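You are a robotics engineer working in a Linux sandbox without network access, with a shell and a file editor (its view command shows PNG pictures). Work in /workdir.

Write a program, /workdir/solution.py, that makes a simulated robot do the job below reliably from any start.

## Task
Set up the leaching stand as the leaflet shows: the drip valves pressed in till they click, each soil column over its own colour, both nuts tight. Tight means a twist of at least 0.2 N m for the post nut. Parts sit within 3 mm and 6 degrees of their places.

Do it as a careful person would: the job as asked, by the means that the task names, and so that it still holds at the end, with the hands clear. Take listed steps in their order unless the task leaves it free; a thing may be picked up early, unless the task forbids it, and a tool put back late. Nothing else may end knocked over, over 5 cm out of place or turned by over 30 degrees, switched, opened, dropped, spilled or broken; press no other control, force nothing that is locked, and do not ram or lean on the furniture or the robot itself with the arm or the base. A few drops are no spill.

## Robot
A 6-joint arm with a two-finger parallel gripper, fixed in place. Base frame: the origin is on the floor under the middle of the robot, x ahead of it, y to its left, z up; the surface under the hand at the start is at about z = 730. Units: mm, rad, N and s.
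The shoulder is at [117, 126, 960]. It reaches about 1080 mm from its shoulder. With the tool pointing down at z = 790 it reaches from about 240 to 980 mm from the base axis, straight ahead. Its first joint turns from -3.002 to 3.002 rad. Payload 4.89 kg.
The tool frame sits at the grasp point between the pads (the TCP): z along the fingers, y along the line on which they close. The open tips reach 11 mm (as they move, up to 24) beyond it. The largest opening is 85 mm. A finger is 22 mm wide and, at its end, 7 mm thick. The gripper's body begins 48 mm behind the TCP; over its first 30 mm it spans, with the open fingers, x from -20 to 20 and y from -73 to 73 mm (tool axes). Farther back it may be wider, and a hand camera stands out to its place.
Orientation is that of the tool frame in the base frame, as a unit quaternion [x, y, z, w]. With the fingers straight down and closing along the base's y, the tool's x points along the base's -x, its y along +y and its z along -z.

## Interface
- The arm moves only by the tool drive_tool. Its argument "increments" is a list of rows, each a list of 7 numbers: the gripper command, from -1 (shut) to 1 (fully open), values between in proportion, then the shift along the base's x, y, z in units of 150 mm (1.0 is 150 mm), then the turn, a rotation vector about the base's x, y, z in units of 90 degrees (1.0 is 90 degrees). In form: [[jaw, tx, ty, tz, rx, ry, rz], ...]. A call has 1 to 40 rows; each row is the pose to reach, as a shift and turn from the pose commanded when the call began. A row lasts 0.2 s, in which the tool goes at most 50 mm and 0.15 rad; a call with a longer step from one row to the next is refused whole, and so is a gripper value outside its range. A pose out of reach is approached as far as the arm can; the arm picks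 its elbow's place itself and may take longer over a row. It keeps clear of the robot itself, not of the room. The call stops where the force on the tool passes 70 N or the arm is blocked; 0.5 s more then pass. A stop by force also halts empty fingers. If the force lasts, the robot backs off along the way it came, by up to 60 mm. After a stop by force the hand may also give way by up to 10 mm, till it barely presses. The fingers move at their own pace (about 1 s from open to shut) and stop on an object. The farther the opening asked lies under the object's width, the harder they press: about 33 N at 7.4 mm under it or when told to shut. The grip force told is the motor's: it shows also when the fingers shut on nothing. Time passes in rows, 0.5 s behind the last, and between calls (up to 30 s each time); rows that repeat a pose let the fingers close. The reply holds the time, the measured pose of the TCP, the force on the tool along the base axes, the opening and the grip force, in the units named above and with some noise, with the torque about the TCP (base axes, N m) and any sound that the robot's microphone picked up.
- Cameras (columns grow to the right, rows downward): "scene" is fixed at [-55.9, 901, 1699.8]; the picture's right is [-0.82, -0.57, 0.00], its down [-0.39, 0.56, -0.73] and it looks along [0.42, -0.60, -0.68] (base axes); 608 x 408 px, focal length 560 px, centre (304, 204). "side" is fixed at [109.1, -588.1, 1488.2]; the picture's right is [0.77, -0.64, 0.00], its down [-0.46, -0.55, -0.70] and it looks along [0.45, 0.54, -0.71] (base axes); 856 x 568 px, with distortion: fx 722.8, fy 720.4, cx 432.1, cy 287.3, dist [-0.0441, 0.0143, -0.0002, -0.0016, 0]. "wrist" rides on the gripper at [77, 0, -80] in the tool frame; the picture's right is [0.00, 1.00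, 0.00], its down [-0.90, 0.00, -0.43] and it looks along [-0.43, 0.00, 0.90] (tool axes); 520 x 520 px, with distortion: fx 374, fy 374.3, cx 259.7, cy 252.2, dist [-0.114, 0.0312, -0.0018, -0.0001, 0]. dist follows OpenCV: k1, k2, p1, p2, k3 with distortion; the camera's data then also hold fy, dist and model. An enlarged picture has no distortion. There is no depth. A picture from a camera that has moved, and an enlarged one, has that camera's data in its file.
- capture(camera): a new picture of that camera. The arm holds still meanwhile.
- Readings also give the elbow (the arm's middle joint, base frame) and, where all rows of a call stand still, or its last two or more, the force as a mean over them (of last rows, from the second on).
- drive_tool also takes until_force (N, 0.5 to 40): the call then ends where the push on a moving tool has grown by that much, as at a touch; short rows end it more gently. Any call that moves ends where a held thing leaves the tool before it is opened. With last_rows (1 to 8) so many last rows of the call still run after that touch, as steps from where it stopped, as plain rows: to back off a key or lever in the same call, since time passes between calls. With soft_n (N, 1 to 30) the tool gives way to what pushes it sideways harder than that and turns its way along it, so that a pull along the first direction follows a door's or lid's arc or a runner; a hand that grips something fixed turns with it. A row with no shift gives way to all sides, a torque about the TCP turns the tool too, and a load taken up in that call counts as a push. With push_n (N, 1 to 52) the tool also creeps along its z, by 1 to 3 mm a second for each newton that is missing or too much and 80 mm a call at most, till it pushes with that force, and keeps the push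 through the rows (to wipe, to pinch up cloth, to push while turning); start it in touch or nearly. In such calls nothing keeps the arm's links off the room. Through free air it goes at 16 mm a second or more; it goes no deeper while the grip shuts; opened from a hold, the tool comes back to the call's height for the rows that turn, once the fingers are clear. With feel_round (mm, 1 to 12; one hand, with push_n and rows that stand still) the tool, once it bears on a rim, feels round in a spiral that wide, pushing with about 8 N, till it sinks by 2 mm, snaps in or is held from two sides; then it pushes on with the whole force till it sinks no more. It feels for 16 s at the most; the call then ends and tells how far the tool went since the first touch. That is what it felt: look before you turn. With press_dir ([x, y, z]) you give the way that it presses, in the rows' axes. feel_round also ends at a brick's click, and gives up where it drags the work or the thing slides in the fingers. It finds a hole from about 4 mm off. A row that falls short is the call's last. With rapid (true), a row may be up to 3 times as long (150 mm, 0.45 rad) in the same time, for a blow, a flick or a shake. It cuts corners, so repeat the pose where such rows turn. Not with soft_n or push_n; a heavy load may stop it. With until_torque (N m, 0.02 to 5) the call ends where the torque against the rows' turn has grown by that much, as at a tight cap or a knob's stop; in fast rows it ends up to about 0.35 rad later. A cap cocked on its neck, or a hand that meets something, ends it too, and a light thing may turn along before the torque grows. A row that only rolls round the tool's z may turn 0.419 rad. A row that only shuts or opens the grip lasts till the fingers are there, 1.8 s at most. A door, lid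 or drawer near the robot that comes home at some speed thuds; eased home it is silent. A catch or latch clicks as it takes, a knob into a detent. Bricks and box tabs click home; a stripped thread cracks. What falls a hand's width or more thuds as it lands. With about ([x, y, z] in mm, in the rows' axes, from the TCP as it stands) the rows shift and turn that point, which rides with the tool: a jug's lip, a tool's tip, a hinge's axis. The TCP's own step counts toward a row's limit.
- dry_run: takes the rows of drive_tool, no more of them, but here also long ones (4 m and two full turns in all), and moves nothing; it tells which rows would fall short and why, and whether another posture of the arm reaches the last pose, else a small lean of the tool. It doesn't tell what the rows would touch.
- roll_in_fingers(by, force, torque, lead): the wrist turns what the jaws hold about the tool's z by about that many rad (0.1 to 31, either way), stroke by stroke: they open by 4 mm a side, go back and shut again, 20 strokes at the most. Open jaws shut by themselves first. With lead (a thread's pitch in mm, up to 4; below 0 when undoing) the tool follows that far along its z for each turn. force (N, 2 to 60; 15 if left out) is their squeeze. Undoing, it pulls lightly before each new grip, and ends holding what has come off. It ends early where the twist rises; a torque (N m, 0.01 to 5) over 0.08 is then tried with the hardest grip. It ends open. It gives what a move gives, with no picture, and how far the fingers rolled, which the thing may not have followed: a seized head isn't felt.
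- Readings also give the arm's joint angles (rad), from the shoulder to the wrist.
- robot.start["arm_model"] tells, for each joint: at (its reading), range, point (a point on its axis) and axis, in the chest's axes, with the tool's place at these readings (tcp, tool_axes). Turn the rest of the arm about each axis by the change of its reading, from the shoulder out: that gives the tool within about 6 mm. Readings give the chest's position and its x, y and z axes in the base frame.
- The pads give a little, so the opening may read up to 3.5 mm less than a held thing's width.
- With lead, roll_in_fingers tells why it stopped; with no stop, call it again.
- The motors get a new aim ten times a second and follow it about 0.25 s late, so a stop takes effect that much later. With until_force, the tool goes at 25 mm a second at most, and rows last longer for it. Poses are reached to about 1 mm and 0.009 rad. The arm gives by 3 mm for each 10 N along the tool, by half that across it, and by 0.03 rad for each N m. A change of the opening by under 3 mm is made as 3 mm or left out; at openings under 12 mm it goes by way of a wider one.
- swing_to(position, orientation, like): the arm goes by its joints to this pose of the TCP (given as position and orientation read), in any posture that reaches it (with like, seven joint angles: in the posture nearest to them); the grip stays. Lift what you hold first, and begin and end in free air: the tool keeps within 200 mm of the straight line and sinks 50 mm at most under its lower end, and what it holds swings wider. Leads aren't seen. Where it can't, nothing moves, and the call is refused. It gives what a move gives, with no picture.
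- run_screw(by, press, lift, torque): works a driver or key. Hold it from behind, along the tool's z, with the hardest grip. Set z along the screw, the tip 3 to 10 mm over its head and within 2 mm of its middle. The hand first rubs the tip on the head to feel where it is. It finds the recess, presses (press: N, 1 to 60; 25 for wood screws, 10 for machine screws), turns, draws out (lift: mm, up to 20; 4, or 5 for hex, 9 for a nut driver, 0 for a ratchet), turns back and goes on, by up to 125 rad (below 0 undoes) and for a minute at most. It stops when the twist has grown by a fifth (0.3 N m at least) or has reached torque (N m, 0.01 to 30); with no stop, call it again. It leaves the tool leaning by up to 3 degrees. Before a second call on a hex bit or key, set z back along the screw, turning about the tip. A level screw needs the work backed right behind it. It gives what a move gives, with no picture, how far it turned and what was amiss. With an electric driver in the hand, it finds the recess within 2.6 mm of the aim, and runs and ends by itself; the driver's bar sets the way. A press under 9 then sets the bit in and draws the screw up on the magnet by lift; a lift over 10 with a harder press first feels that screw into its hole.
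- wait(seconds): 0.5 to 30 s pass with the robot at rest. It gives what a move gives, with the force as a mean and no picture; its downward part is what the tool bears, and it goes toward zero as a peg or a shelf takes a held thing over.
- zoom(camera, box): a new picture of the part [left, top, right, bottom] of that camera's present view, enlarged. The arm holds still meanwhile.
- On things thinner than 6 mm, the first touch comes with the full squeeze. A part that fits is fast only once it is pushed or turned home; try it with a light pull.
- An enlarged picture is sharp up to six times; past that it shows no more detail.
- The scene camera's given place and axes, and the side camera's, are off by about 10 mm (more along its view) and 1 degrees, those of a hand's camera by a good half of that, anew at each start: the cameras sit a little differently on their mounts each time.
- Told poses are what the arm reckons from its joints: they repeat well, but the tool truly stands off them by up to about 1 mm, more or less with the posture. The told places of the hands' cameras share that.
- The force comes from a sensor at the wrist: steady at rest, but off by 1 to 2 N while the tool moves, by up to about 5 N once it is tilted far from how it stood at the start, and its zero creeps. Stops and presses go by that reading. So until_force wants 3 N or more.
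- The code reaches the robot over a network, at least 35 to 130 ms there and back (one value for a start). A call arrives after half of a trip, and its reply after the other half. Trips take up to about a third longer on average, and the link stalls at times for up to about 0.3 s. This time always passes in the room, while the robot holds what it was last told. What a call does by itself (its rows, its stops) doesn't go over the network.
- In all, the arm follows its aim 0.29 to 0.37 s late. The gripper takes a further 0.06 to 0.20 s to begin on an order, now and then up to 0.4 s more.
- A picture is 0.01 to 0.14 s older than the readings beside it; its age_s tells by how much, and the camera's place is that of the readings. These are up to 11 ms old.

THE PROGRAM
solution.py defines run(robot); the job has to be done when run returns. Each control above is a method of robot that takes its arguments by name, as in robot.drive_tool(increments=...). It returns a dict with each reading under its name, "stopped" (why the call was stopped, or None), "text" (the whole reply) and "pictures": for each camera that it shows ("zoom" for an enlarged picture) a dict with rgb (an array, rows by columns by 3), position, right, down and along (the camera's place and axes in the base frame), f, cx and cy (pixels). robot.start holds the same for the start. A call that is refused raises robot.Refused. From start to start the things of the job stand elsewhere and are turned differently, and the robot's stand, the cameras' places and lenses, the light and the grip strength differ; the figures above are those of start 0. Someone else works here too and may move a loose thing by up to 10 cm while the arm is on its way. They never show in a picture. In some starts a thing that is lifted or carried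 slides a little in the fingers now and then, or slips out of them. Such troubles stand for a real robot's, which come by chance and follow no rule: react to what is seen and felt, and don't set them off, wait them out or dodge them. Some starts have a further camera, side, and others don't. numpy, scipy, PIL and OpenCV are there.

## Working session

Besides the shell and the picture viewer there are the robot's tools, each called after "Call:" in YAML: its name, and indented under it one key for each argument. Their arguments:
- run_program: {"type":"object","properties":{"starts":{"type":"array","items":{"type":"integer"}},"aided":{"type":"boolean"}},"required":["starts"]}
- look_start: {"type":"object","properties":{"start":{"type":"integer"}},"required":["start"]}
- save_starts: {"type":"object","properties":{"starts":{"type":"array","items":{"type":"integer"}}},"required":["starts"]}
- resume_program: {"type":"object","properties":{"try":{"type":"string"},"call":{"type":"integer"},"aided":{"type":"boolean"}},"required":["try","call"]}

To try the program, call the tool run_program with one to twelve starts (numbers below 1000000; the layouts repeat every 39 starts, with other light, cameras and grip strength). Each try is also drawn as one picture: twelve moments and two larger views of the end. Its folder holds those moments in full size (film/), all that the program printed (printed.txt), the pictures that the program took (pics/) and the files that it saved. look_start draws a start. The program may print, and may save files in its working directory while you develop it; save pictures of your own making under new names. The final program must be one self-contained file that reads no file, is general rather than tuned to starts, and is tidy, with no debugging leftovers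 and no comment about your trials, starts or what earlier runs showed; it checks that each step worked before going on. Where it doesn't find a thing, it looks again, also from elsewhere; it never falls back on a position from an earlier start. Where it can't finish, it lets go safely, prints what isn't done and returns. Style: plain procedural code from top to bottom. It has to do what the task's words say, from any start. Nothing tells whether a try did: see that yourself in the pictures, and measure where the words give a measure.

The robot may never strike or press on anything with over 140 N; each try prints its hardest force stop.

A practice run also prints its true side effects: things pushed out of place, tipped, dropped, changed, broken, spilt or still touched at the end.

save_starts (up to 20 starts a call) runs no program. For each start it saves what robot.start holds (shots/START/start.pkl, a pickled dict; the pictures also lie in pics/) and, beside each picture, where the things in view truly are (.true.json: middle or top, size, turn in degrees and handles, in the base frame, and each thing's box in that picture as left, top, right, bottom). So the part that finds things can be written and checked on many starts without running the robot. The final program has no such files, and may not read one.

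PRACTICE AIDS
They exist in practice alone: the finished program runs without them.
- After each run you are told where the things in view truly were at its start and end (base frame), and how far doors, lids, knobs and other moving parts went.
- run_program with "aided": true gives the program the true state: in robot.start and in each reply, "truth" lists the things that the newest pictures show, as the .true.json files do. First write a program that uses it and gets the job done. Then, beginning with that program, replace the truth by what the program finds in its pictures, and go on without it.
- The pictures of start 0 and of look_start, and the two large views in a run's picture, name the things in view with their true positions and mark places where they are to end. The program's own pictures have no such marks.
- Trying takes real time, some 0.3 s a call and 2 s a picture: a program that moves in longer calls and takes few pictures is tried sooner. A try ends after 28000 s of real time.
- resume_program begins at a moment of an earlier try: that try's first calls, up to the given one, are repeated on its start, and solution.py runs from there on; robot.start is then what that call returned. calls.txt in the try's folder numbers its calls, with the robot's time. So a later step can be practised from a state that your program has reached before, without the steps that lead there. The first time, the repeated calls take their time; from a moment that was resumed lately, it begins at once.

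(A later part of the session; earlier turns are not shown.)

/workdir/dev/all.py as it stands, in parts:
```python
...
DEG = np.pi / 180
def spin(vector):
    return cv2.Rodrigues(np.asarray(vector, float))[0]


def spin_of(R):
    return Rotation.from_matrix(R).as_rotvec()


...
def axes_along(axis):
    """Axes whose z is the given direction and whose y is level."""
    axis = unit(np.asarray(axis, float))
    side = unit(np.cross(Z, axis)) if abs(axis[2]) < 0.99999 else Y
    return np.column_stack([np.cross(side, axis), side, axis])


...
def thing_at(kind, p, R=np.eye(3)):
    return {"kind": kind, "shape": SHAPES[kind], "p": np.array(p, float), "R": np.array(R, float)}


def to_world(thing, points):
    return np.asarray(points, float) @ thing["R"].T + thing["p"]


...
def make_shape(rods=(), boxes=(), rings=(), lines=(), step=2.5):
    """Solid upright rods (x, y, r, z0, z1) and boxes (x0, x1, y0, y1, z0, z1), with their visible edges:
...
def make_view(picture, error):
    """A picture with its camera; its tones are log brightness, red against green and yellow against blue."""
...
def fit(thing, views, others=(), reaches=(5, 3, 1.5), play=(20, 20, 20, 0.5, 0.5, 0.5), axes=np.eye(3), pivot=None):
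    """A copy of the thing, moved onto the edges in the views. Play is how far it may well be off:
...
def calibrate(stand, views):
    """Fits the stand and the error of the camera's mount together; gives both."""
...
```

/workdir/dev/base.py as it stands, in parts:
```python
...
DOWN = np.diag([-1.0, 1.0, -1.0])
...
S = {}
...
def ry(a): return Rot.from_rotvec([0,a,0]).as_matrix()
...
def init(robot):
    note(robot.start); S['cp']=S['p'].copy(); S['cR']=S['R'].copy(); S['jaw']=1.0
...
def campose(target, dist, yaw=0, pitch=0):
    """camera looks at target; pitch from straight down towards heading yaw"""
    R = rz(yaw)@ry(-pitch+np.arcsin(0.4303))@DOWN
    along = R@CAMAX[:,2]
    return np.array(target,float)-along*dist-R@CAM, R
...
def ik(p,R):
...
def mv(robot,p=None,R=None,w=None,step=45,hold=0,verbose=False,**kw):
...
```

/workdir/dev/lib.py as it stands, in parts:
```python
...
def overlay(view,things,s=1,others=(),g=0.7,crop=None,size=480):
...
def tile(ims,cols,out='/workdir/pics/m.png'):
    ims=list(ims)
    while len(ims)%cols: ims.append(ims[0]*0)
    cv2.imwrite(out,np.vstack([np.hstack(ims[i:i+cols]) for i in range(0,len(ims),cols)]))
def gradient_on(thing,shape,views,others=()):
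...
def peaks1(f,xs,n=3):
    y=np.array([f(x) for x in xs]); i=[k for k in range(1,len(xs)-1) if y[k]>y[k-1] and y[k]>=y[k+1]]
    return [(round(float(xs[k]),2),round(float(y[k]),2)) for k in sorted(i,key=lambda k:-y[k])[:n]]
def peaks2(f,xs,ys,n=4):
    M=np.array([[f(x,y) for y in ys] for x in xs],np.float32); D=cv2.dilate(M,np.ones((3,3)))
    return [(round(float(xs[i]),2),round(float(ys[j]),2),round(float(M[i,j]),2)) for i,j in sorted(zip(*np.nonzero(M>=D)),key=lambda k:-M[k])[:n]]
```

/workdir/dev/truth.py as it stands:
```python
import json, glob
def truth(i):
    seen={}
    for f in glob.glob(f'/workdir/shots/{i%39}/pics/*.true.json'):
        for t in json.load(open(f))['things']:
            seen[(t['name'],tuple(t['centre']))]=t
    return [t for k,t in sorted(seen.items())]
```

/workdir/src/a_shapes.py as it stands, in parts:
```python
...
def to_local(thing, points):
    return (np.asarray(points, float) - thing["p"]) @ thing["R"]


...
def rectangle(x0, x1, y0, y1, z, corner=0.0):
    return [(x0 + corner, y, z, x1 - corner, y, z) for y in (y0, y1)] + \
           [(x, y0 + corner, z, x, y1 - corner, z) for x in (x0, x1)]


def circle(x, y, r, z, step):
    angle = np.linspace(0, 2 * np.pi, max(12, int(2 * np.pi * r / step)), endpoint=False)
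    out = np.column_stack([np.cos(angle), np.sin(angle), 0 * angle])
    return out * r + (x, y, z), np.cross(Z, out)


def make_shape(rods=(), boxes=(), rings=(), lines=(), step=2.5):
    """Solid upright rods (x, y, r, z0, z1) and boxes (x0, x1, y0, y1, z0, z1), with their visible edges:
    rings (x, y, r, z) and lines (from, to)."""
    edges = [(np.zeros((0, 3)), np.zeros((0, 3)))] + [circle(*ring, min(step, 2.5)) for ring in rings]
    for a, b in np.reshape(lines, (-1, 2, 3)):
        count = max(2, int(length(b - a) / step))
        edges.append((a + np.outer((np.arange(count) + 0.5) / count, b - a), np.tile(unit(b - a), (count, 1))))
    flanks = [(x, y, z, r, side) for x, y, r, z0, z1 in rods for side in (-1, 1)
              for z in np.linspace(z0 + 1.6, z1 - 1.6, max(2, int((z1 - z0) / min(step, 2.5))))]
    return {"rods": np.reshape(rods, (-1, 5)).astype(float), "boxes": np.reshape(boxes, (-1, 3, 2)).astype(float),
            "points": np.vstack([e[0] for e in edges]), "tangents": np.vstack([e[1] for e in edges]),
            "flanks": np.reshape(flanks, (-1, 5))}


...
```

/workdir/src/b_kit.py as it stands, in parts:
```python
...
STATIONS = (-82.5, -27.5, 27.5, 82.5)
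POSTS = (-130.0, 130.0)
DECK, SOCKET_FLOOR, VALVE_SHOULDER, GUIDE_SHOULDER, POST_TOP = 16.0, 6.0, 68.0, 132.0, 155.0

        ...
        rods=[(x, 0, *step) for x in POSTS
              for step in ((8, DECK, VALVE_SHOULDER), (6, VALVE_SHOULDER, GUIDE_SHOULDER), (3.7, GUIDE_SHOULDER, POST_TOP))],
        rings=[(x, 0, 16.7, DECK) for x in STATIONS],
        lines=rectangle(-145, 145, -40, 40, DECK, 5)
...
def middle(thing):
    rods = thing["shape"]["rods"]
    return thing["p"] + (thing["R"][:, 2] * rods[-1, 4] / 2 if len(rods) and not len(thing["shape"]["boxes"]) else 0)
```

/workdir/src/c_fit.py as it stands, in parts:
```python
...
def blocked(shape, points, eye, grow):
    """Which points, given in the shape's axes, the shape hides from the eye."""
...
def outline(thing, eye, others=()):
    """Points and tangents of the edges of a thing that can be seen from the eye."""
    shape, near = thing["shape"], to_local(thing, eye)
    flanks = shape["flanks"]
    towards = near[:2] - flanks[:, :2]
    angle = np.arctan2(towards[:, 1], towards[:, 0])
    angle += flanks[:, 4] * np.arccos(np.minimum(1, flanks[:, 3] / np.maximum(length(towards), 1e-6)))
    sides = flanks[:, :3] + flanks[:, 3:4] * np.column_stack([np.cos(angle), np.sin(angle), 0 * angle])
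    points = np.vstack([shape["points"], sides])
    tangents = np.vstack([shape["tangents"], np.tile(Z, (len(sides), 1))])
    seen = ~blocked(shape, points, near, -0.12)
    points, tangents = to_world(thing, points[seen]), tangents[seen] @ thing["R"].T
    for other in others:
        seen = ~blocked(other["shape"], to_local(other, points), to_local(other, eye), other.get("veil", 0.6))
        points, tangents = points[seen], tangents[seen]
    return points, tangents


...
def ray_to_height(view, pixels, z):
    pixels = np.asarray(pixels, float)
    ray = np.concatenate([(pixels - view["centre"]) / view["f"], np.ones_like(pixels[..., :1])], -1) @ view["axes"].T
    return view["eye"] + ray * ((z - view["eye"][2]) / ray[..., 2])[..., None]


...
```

```bash
cd /workdir; sed -i 's/= 16.0, 6.0, 68.0, 132.0, 155.0/= 22.0, 10.0, 80.0, 134.0, 155.0/; s/(8, DECK, VALVE_SHOULDER), (6, VALVE/(8, DECK, VALVE_SHOULDER), (5.5, VALVE/; s/rings=\[(x, 0, 16.7, DECK) for x in STATIONS\]/rings=[(x, 0, 16.7, DECK) for x in STATIONS]/' src/b_kit.py; cat > dev/t1.py <<'EOF'
from lib import *
def L(n,err,run='006_start0'): return make_view(pickle.load(open(f'/workdir/runs/{run}/{n}.pkl','rb')),err)
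for s in (0,6,8,25):
    A=pickle.load(open(f'/workdir/data/v{s}.pkl','rb'))
    V=[make_view(v,np.zeros(6)) for v in A if v['name']=='cal']
    t=[t for t in truth(s) if 'stand' in t['name']][0]
    st=thing_at('stand',[*t['centre'][:2],730],spin(t['yaw']*DEG*Z))
    if s==0: V+=[L(n,np.zeros(6)) for n in ('post_side','post_top','stand_top')]
    t0=time.time(); st,err=calibrate(st,V)
    print(s,t['centre'],t['yaw'],st['p'],spin_of(st['R'])[2]/DEG,'err',err[:3],err[3:]/DEG,round(st['support'],2))
    free=dict(st,shape=make_shape())
    g=lambda **k: gradient_on(free,make_shape(**k),V)
    print(' ring',peaks2(lambda r,z:g(rings=[(x,0,r,z) for x in STATIONS]),np.arange(14.5,18,.2),np.arange(2,23.5,.5)))
    print(' post',peaks2(lambda x,r:g(rods=[(k*x,0,r,25,55) for k in(-1,1)]),np.arange(127,133,.25),np.arange(6,9,.2),1),peaks2(lambda x,r:g(rods=[(k*x,0,r,90,120) for k in(-1,1)]),np.arange(127,133,.25),np.arange(4,7,.2),1))
    if s==0:
        E=err; ST=st
        ims=[overlay(V[-3],[st],crop=(to_world(st,[-130,0,z]),35)) for z in (30,80)]+[overlay(V[-2],[st],crop=(to_world(st,[-130,0,142]),22))]
        for kind,p,ax,names in (('valve',[507,-209,748],[1,-.2,0],('valve_top','valve_a')),('nut',[403,-318,738],Z,('nut_side','col_top')),('cup',[669,-373,748],[.09,-1,0],('cuplie_top','cuplie_a')),('column',[446,-286,738],Z,('col_side','col_top')),('vial',[716,341,745],[1,.1,0],('viallie_top','viallie_a')),('vial',[465,316,738],Z,('vial_side','vial_top'))):
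            W=[L(n,err) for n in names]
            t=fit(thing_at(kind,p,axes_along(ax)),W,reaches=(8,5,3,1.5,1))
            print(kind,middle(t),t['R'][:,2],round(t['support'],2))
            h=t['shape']['rods'][-1,4]
            ims.append(overlay(W[0],[t],crop=(middle(t),max(20,h*.58))))
            free=dict(t,shape=make_shape())
            for _,_,r,z0,z1 in t['shape']['rods']:
                print('   r',r,peaks1(lambda q:gradient_on(free,make_shape(rods=[(0,0,q,z0,z1)]),W[:1]),np.arange(r-1.5,r+1.5,.1),2))
        tile(ims,3)
EOF
cd dev; python3 t1.py
```

```text
0 [531.0, 67.0, 807.0] 29.0 [530.94  67.03 730.  ] 29.34092468215081 err [1.85 3.51 4.32] [ 0.24 -0.67  0.45] 0.63
 ring [(15.3, 20.5, 0.5), (14.9, 10.5, 0.28), (15.9, 5.5, 0.25), (14.5, 6.5, 0.24)]
 post [(130.0, 7.8, 0.3)] [(130.0, 5.4, 0.35)]
valve [ 523.19 -212.74  747.78] [ 0.98 -0.19 -0.03] 0.75
   r 4.0 [(4.1, 0.42), (3.2, 0.2)]
   r 10.0 [(10.1, 0.44), (9.4, 0.3)]
   r 8.5 [(8.5, 0.37), (7.9, 0.17)]
nut [ 397.88 -318.01  745.46] [ 0. -0.  1.] 0.69
   r 8.0 [(8.4, 0.35), (6.7, 0.23)]
   r 14.0 [(13.9, 0.63), (13.1, 0.29)]
cup [ 671.25 -391.8   747.48] [ 0.08 -1.   -0.01] 0.7
   r 9.5 [(9.4, 0.42), (10.4, 0.13)]
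   r 18.0 [(17.9, 0.29), (18.9, 0.14)]
column [ 446.47 -285.08  779.77] [-0.   -0.02  1.  ] 0.66
   r 3.0 [(2.8, 0.24), (3.1, 0.23)]
   r 12.0 [(12.0, 0.4), (10.8, 0.3)]
vial [742.68 344.38 745.37] [ 0.99  0.11 -0.01] 0.65
   r 15.0 [(15.0, 0.2), (14.6, 0.2)]
vial [465.28 316.62 765.7 ] [-0.   -0.01  1.  ] 0.64
   r 15.0 [(15.0, 0.21), (14.4, 0.21)]
6 [578.0, 6.0, 807.0] 132.0 [578.38   5.89 730.07] 131.76534670293628 err [-2.84 -2.75  4.95] [-0.12 -0.38 -0.62] 0.68
 ring [(15.3, 20.5, 0.52), (14.5, 7.0, 0.21), (17.9, 2.0, 0.19), (17.3, 3.0, 0.18)]
 post [(129.75, 7.8, 0.32)] [(129.75, 5.4, 0.37)]
8 [662.0, -3.0, 807.0] -134.0 [662.94  -2.32 731.13] -134.15076597206783 err [-1.86  1.06  5.1 ] [-0.15 -0.04 -0.72] 0.67
 ring [(15.3, 20.5, 0.52), (14.9, 10.5, 0.27), (14.5, 6.0, 0.23)]
 post [(129.75, 8.0, 0.32)] [(129.75, 5.4, 0.35)]
25 [629.0, 0.0, 807.0] 83.0 [629.77  -0.28 730.56] 82.78111214344366 err [ 2.61 -0.36  0.23] [ 0.32 -0.7  -0.05] 0.67
 ring [(15.3, 20.0, 0.54), (14.5, 11.5, 0.26), (14.5, 6.5, 0.21)]
 post [(130.0, 8.0, 0.32)] [(129.75, 5.6, 0.3)]
```

View /workdir/pics/m.png

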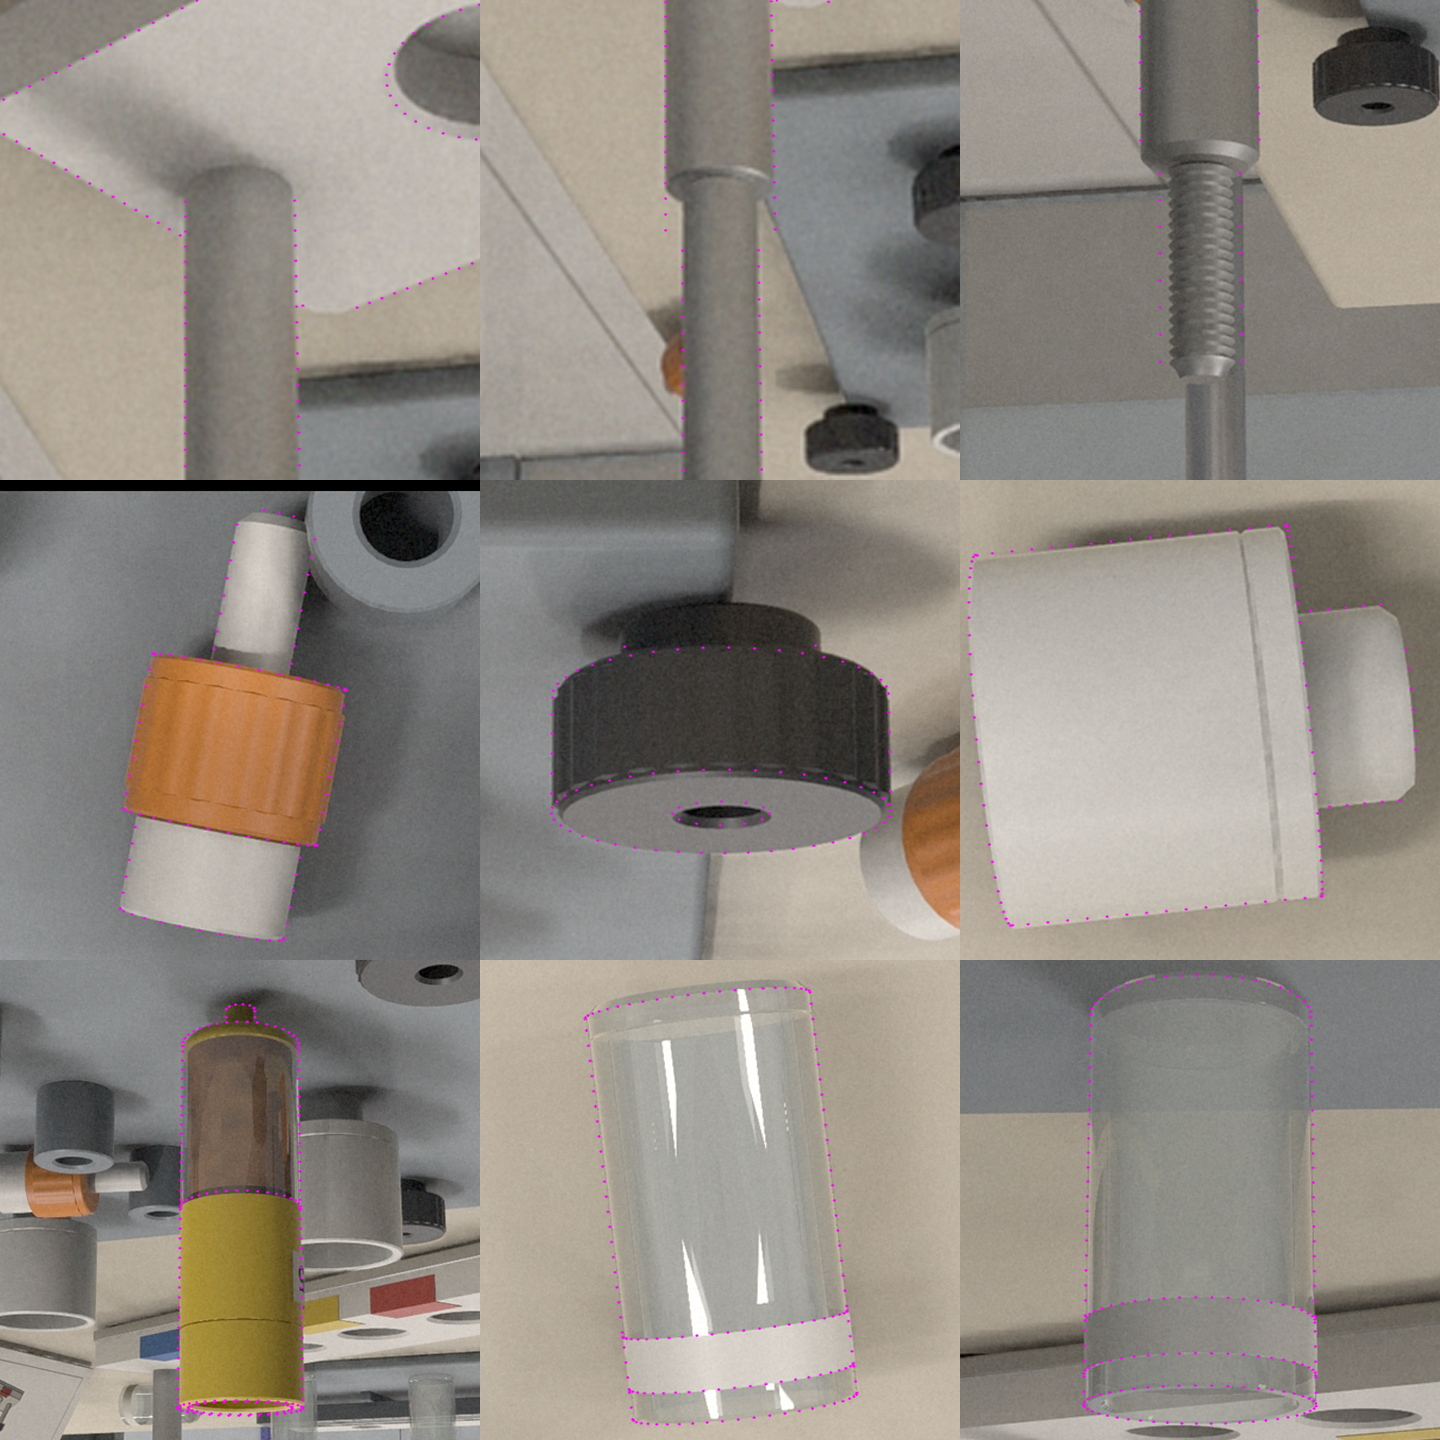

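```bash
cd /workdir; python3 - <<'EOF'
s=open('src/b_kit.py').read()
s=s.replace("22.0, 10.0, 80.0, 134.0, 155.0","22.0, 10.0, 72.0, 135.0, 155.0").replace("(3.7, GUIDE","(2.9, GUIDE")
s=s.replace("rings=[(x, 0, 16.7, DECK) for x in STATIONS],","rings=[(x, 0, 16.8, DECK) for x in STATIONS],\n        sunk=[(x, 0, 15.3, DECK - 1.5) for x in STATIONS],")
open('src/b_kit.py','w').write(s)
s=open('src/a_shapes.py').read()
s=s.replace('''def make_shape(rods=(), boxes=(), rings=(), lines=(), step=2.5):''','''def make_shape(rods=(), boxes=(), rings=(), sunk=(), lines=(), step=2.5):''')
s=s.replace('''    rings (x, y, r, z) and lines (from, to)."""
    edges = [(np.zeros((0, 3)), np.zeros((0, 3)))] + [circle(*ring, min(step, 2.5)) for ring in rings]
''','''    rings (x, y, r, z), rings sunk under a chamfer, and lines (from, to)."""
    edges = [(np.zeros((0, 3)), np.zeros((0, 3)))] + [circle(*ring, min(step, 2.5)) for ring in sunk]
    sunk_count = sum(len(points) for points, _ in edges)
    edges += [circle(*ring, min(step, 2.5)) for ring in rings]
''').replace('''"flanks": np.reshape(flanks, (-1, 5))}''','''"flanks": np.reshape(flanks, (-1, 5)), "sunk": sunk_count}''')
open('src/a_shapes.py','w').write(s)
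s=open('src/c_fit.py').read()
s=s.replace('''    seen = ~blocked(shape, points, near, -0.12)
''','''    seen = ~blocked(shape, points + np.outer(np.arange(len(points)) < shape["sunk"], 2 * Z), near, -0.12)
''')
open('src/c_fit.py','w').write(s)
EOF
cat >> dev/lib.py <<'EOF'
def load(s):
    A=pickle.load(open(f'/workdir/data/v{s}.pkl','rb'))
    V=[make_view(v,np.zeros(6)) for v in A if v['name']=='cal']
    t=[t for t in truth(s) if 'stand' in t['name']][0]
    st,err=calibrate(thing_at('stand',[*t['centre'][:2],730],spin(t['yaw']*DEG*Z)),V)
    return st,err,[make_view(v,err) for v in A if v['name']=='survey'],[make_view(v,err) for v in A if v['name']=='find'],V
EOF
cat > dev/t1.py <<'EOF'
from lib import *
def L(n,err,run='006_start0'): return make_view(pickle.load(open(f'/workdir/runs/{run}/{n}.pkl','rb')),err)
st,err,V,F,C=load(0)
print(st['p'],err)
B=[L('bar_top',err)]
def T(shape,p,yaw): return dict(kind='x',shape=shape,p=np.array(p,float),R=spin(yaw*DEG*Z))
g=lambda t,W,**k: gradient_on(dict(t,shape=make_shape()),make_shape(**k),W)
gb=fit(T(make_shape(boxes=[(-145,145,-20,20,0,10)],lines=rectangle(-145,145,-20,20,10,5)),[541,479,745],2),V+B); print(gb['p'],spin_of(gb['R'])/DEG,gb['support'])
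print('g holes',peaks2(lambda r,z:g(gb,B,rings=[(x,0,r,z) for x in STATIONS]),np.arange(11,15,.1),np.arange(7,11.5,.5)),peaks2(lambda r,z:g(gb,B,rings=[(x,0,r,z) for x in POSTS]),np.arange(2,6,.1),np.arange(7,11.5,.5)))
vb=fit(T(make_shape(boxes=[(-145,145,-18,18,0,12)],lines=rectangle(-100,100,-16,-13,12)+rectangle(-100,100,13,16,12),sunk=[(x,0,4.1,11) for x in STATIONS]+[(x,0,5.7,11) for x in POSTS]),[543,409,745],2),V+B); print(vb['p'],spin_of(vb['R'])/DEG,vb['support'])
print('v holes',peaks2(lambda r,z:g(vb,B,rings=[(x,0,r,z) for x in STATIONS]),np.arange(3,7,.1),np.arange(9,13.5,.5)),peaks2(lambda r,z:g(vb,B,rings=[(x,0,r,z) for x in POSTS]),np.arange(4,9,.1),np.arange(9,13.5,.5)))
print('lines',peaks1(lambda y:g(vb,B,lines=[(-90,k*y,12,90,k*y,12) for k in (-1,1)]),np.arange(11,19,.1)),peaks1(lambda x:g(vb,B,lines=[(-x,k*13.5,12,-x,k*15.5,12) for k in (-1,1)]),np.arange(90,110,.1),1))
mt=fit(T(make_shape(boxes=[(-148,148,-120,120,0,8)],lines=rectangle(-148,148,-120,120,8,5),step=6),[544,-224,730],0),V,reaches=(10,6,3),play=(20,20,1e-3,1e-4,1e-4,.2)); print(mt['p'],spin_of(mt['R'])/DEG,mt['support'])
print('mat',peaks2(lambda x,z:g(mt,V,lines=[(k*x,-100,z,k*x,100,z) for k in (-1,1)]),np.arange(140,156,.5),np.arange(0,10,1),2),peaks2(lambda x,z:g(mt,V,lines=[(-100,k*x,z,100,k*x,z) for k in (-1,1)]),np.arange(114,126,.5),np.arange(0,10,1),2))
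H=[L(n,err) for n in ('hold_side','hold2_side','valve_a','valve_top','cuplie_a')]
for x,r,ri,h in ((502,10,4.5,18),(660,17,12.5,25)):
    for y in (-142,-197,-252,-307):
        t=fit(T(make_shape(rings=[(0,0,r,h),(0,0,ri,h)]),[x,y,738],0),V,reaches=(8,5,3,1.5),play=(20,20,20,1e-4,1e-4,1e-4))
        print(to_local(mt,t['p']+h*Z),round(t['support'],2),peaks1(lambda q:g(t,V+H,rings=[(0,0,q,h)]),np.arange(3,20,.1)))
m2=fit(T(make_shape(boxes=[(-148,148,-120,120,0,8)],lines=rectangle(-148,148,-120,120,8,5),step=6),[543,391,730],2),V,reaches=(10,6,3),play=(20,20,1e-3,1e-4,1e-4,.2)); print(m2['p'],spin_of(m2['R'])/DEG,m2['support'])
print('mat2',peaks2(lambda x,z:g(m2,V,lines=[(k*x,-100,z,k*x,100,z) for k in (-1,1)]),np.arange(140,156,.5),np.arange(0,10,1),2),peaks2(lambda x,z:g(m2,V,lines=[(-100,k*x,z,100,k*x,z) for k in (-1,1)]),np.arange(114,126,.5),np.arange(0,10,1),2))
print('bars in mat',to_local(m2,vb['p']),to_local(m2,gb['p']))
for px in ((52,365),(52,390),(458,352),(458,378)): print('rail',to_local(m2,ray_to_height(B[0],px,745)))
# leaflet
for s in (0,6,8,11,22,25):
    st,err,V,F,C=load(s)
    if s==0: ims=[]
    ims.append(overlay(F[0],[st]))
tile(ims,3)
EOF
cd dev; python3 t1.py
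```

```text
[530.95  67.04 729.42] [ 1.07  3.04  4.64  0.   -0.01  0.  ]
[540.4  478.99 744.  ] [ 1.78 -0.06  1.56] 0.6881987937234235
g holes [(12.1, 10.5, 0.47), (12.1, 8.5, 0.47), (13.8, 11.0, 0.19)] [(2.8, 7.0, 0.67), (3.3, 10.0, 0.64), (2.0, 9.5, 0.4), (4.7, 10.5, 0.25)]
[542.96 408.59 743.95] [-0.85 -0.12  1.5 ] 0.6528041178118823
v holes [(4.0, 9.0, 0.56), (4.6, 12.0, 0.45), (6.0, 13.0, 0.17), (6.6, 10.5, 0.12)] [(5.9, 12.0, 0.52), (5.3, 9.0, 0.44), (5.6, 9.0, 0.44), (4.0, 10.5, 0.33)]
lines [(16.6, 0.36), (12.4, 0.35), (13.2, 0.34)] [(100.5, 0.62)]
[ 547.03 -224.98  730.  ] [ 0.   -0.   -0.35] 0.41822572460464663
mat [(149.0, 9.0, 0.34), (147.5, 1.0, 0.28)] [(119.5, 6.0, 0.31), (115.0, 1.0, 0.12)]
[-43.57  82.6   24.61] 0.5 [(4.3, 0.65), (9.4, 0.31), (13.2, 0.17)]
[-43.64  27.55  24.61] 0.55 [(4.2, 0.58), (9.5, 0.35), (12.0, 0.21)]
[-44.08 -27.52  25.06] 0.49 [(4.4, 0.63), (9.5, 0.31), (12.0, 0.18)]
[-44.2  -82.18  24.74] 0.49 [(4.3, 0.57), (9.5, 0.31), (15.6, 0.2)]
[111.14  82.49  37.1 ] 0.52 [(12.4, 0.55), (17.5, 0.4), (8.9, 0.28)]
[111.11  27.5   36.64] 0.56 [(12.5, 0.6), (17.7, 0.44), (7.9, 0.27)]
[110.75 -27.3   36.82] 0.55 [(12.5, 0.61), (17.6, 0.35), (9.1, 0.25)]
[110.5 -82.4  37.1] 0.55 [(12.5, 0.62), (17.5, 0.3), (7.0, 0.26)]
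[542.38 391.81 730.  ] [-0.   -0.    1.61] 0.33193332889727584
mat2 [(149.0, 8.0, 0.3), (151.5, 4.0, 0.29)] [(119.5, 6.0, 0.28), (116.0, 0.0, 0.24)]
bars in mat [ 1.05 16.76 13.95] [ 0.47 87.21 14.  ]
rail [-59.79 -10.9   15.  ]
rail [-52.25 -11.16  15.  ]
rail [-59.65 111.37  15.  ]
rail [-51.87 111.09  15.  ]
```

View /workdir/pics/m.png

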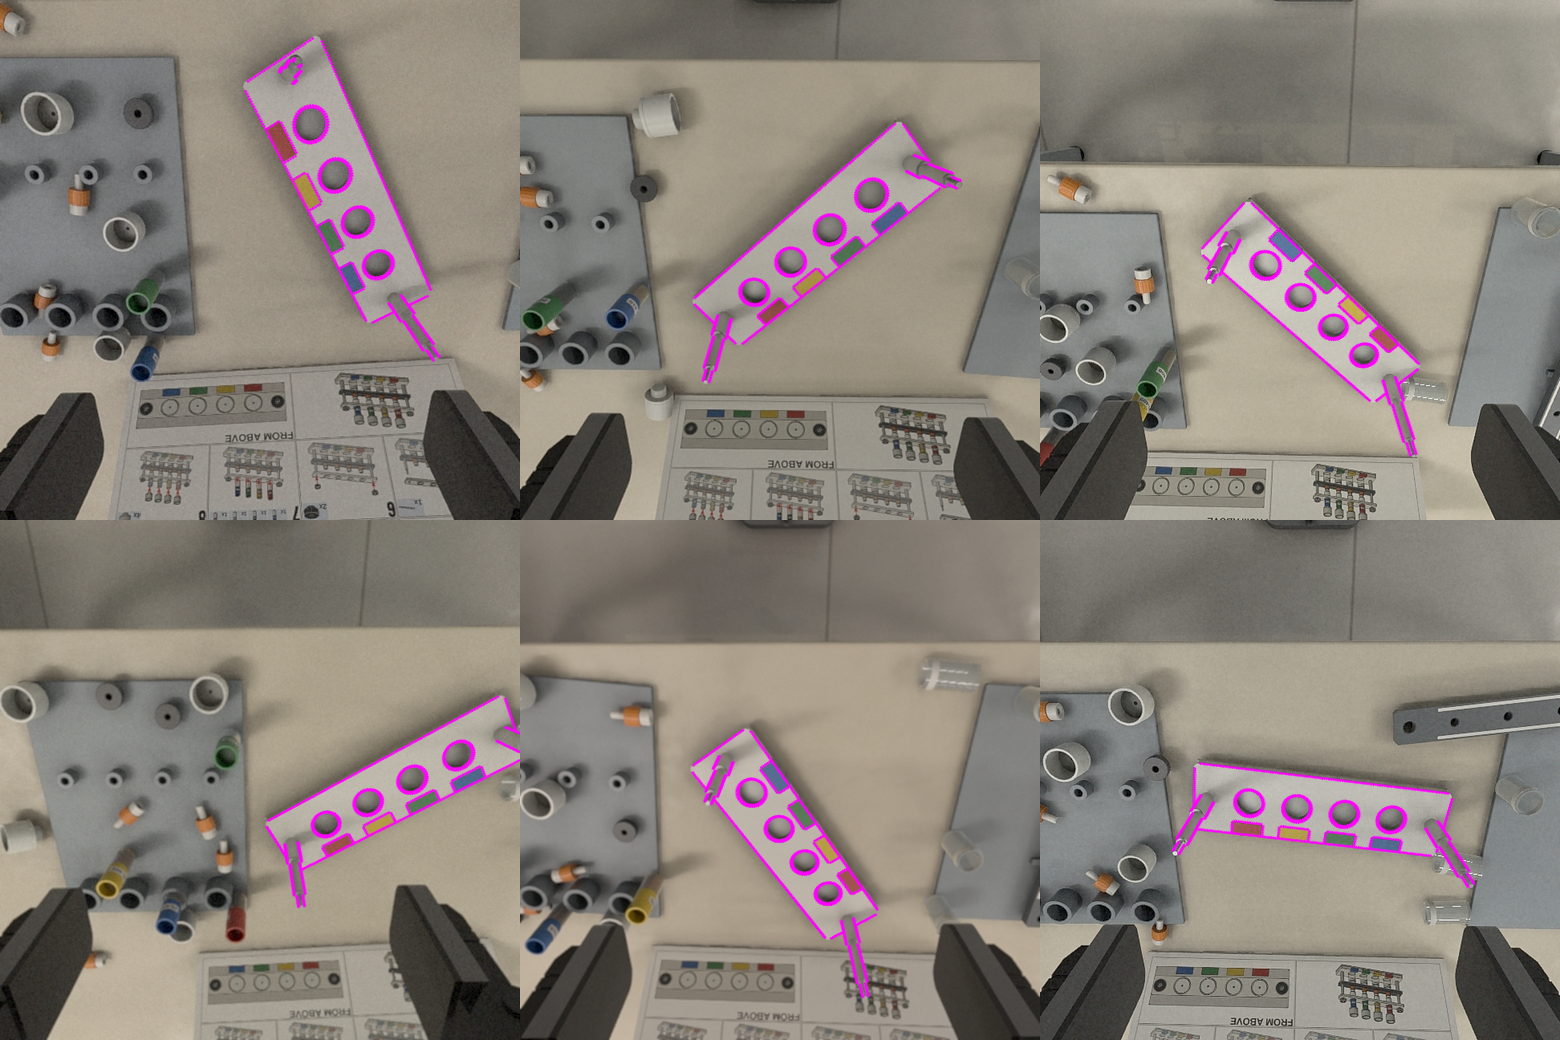

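```bash
cd /workdir
cat dev/base.py - > solution.py <<'EOF'
def run(robot):
    init(robot)
    st=[t for t in robot.start['truth'] if 'stand' in t['name']][0]
    sx,sy=st['centre'][:2]
    V=[]
    def keep(n,r):
        q=dict(r['pictures']['zoom']); q['name']=n; q['tp']=S['p']; q['tR']=S['R']; V.append(q)
    for y in (-20,140):
        mv(robot,[560,y,1130],DOWN,hold=1); keep('find',robot.zoom(camera='wrist',box=[50,0,470,420]))
    for yaw,pitch,d in ((0,50,380),(0,10,290),(75,40,330),(150,15,380),(-75,40,330),(-140,10,290)):
        p,R=campose([sx,sy,750],d,np.radians(yaw),np.radians(pitch))
        q=ik(p,R)
        if q is None or q[3]>2.7 or q[3]<0.3 or abs(q[6])>2.95: continue
        mv(robot,p,R,hold=2); keep('cal',robot.zoom(camera='wrist',box=[80,60,440,420]))
    k=1
    for dy in (430,290,150,0,-150,-290,-430):
        for dx in (-190,-60,70)[::k] if dy else (70,):
            p=np.array([sx+dx+77,sy+dy,1050.]); 
            for lean in np.arange(0,0.7,0.1):
                R=ry(-lean)@DOWN; pp=p-[320*np.sin(lean),0,320*(1-np.cos(lean))]; q=ik(pp,R)
                if q is not None and q[3]>0.45: break
            mv(robot,pp,R,hold=1); keep('survey',robot.zoom(camera='wrist',box=[100,0,420,320]))
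        if dy: k=-k
    pickle.dump(V,open('views.pkl','wb'))
EOF
```

```text
(no output)
```

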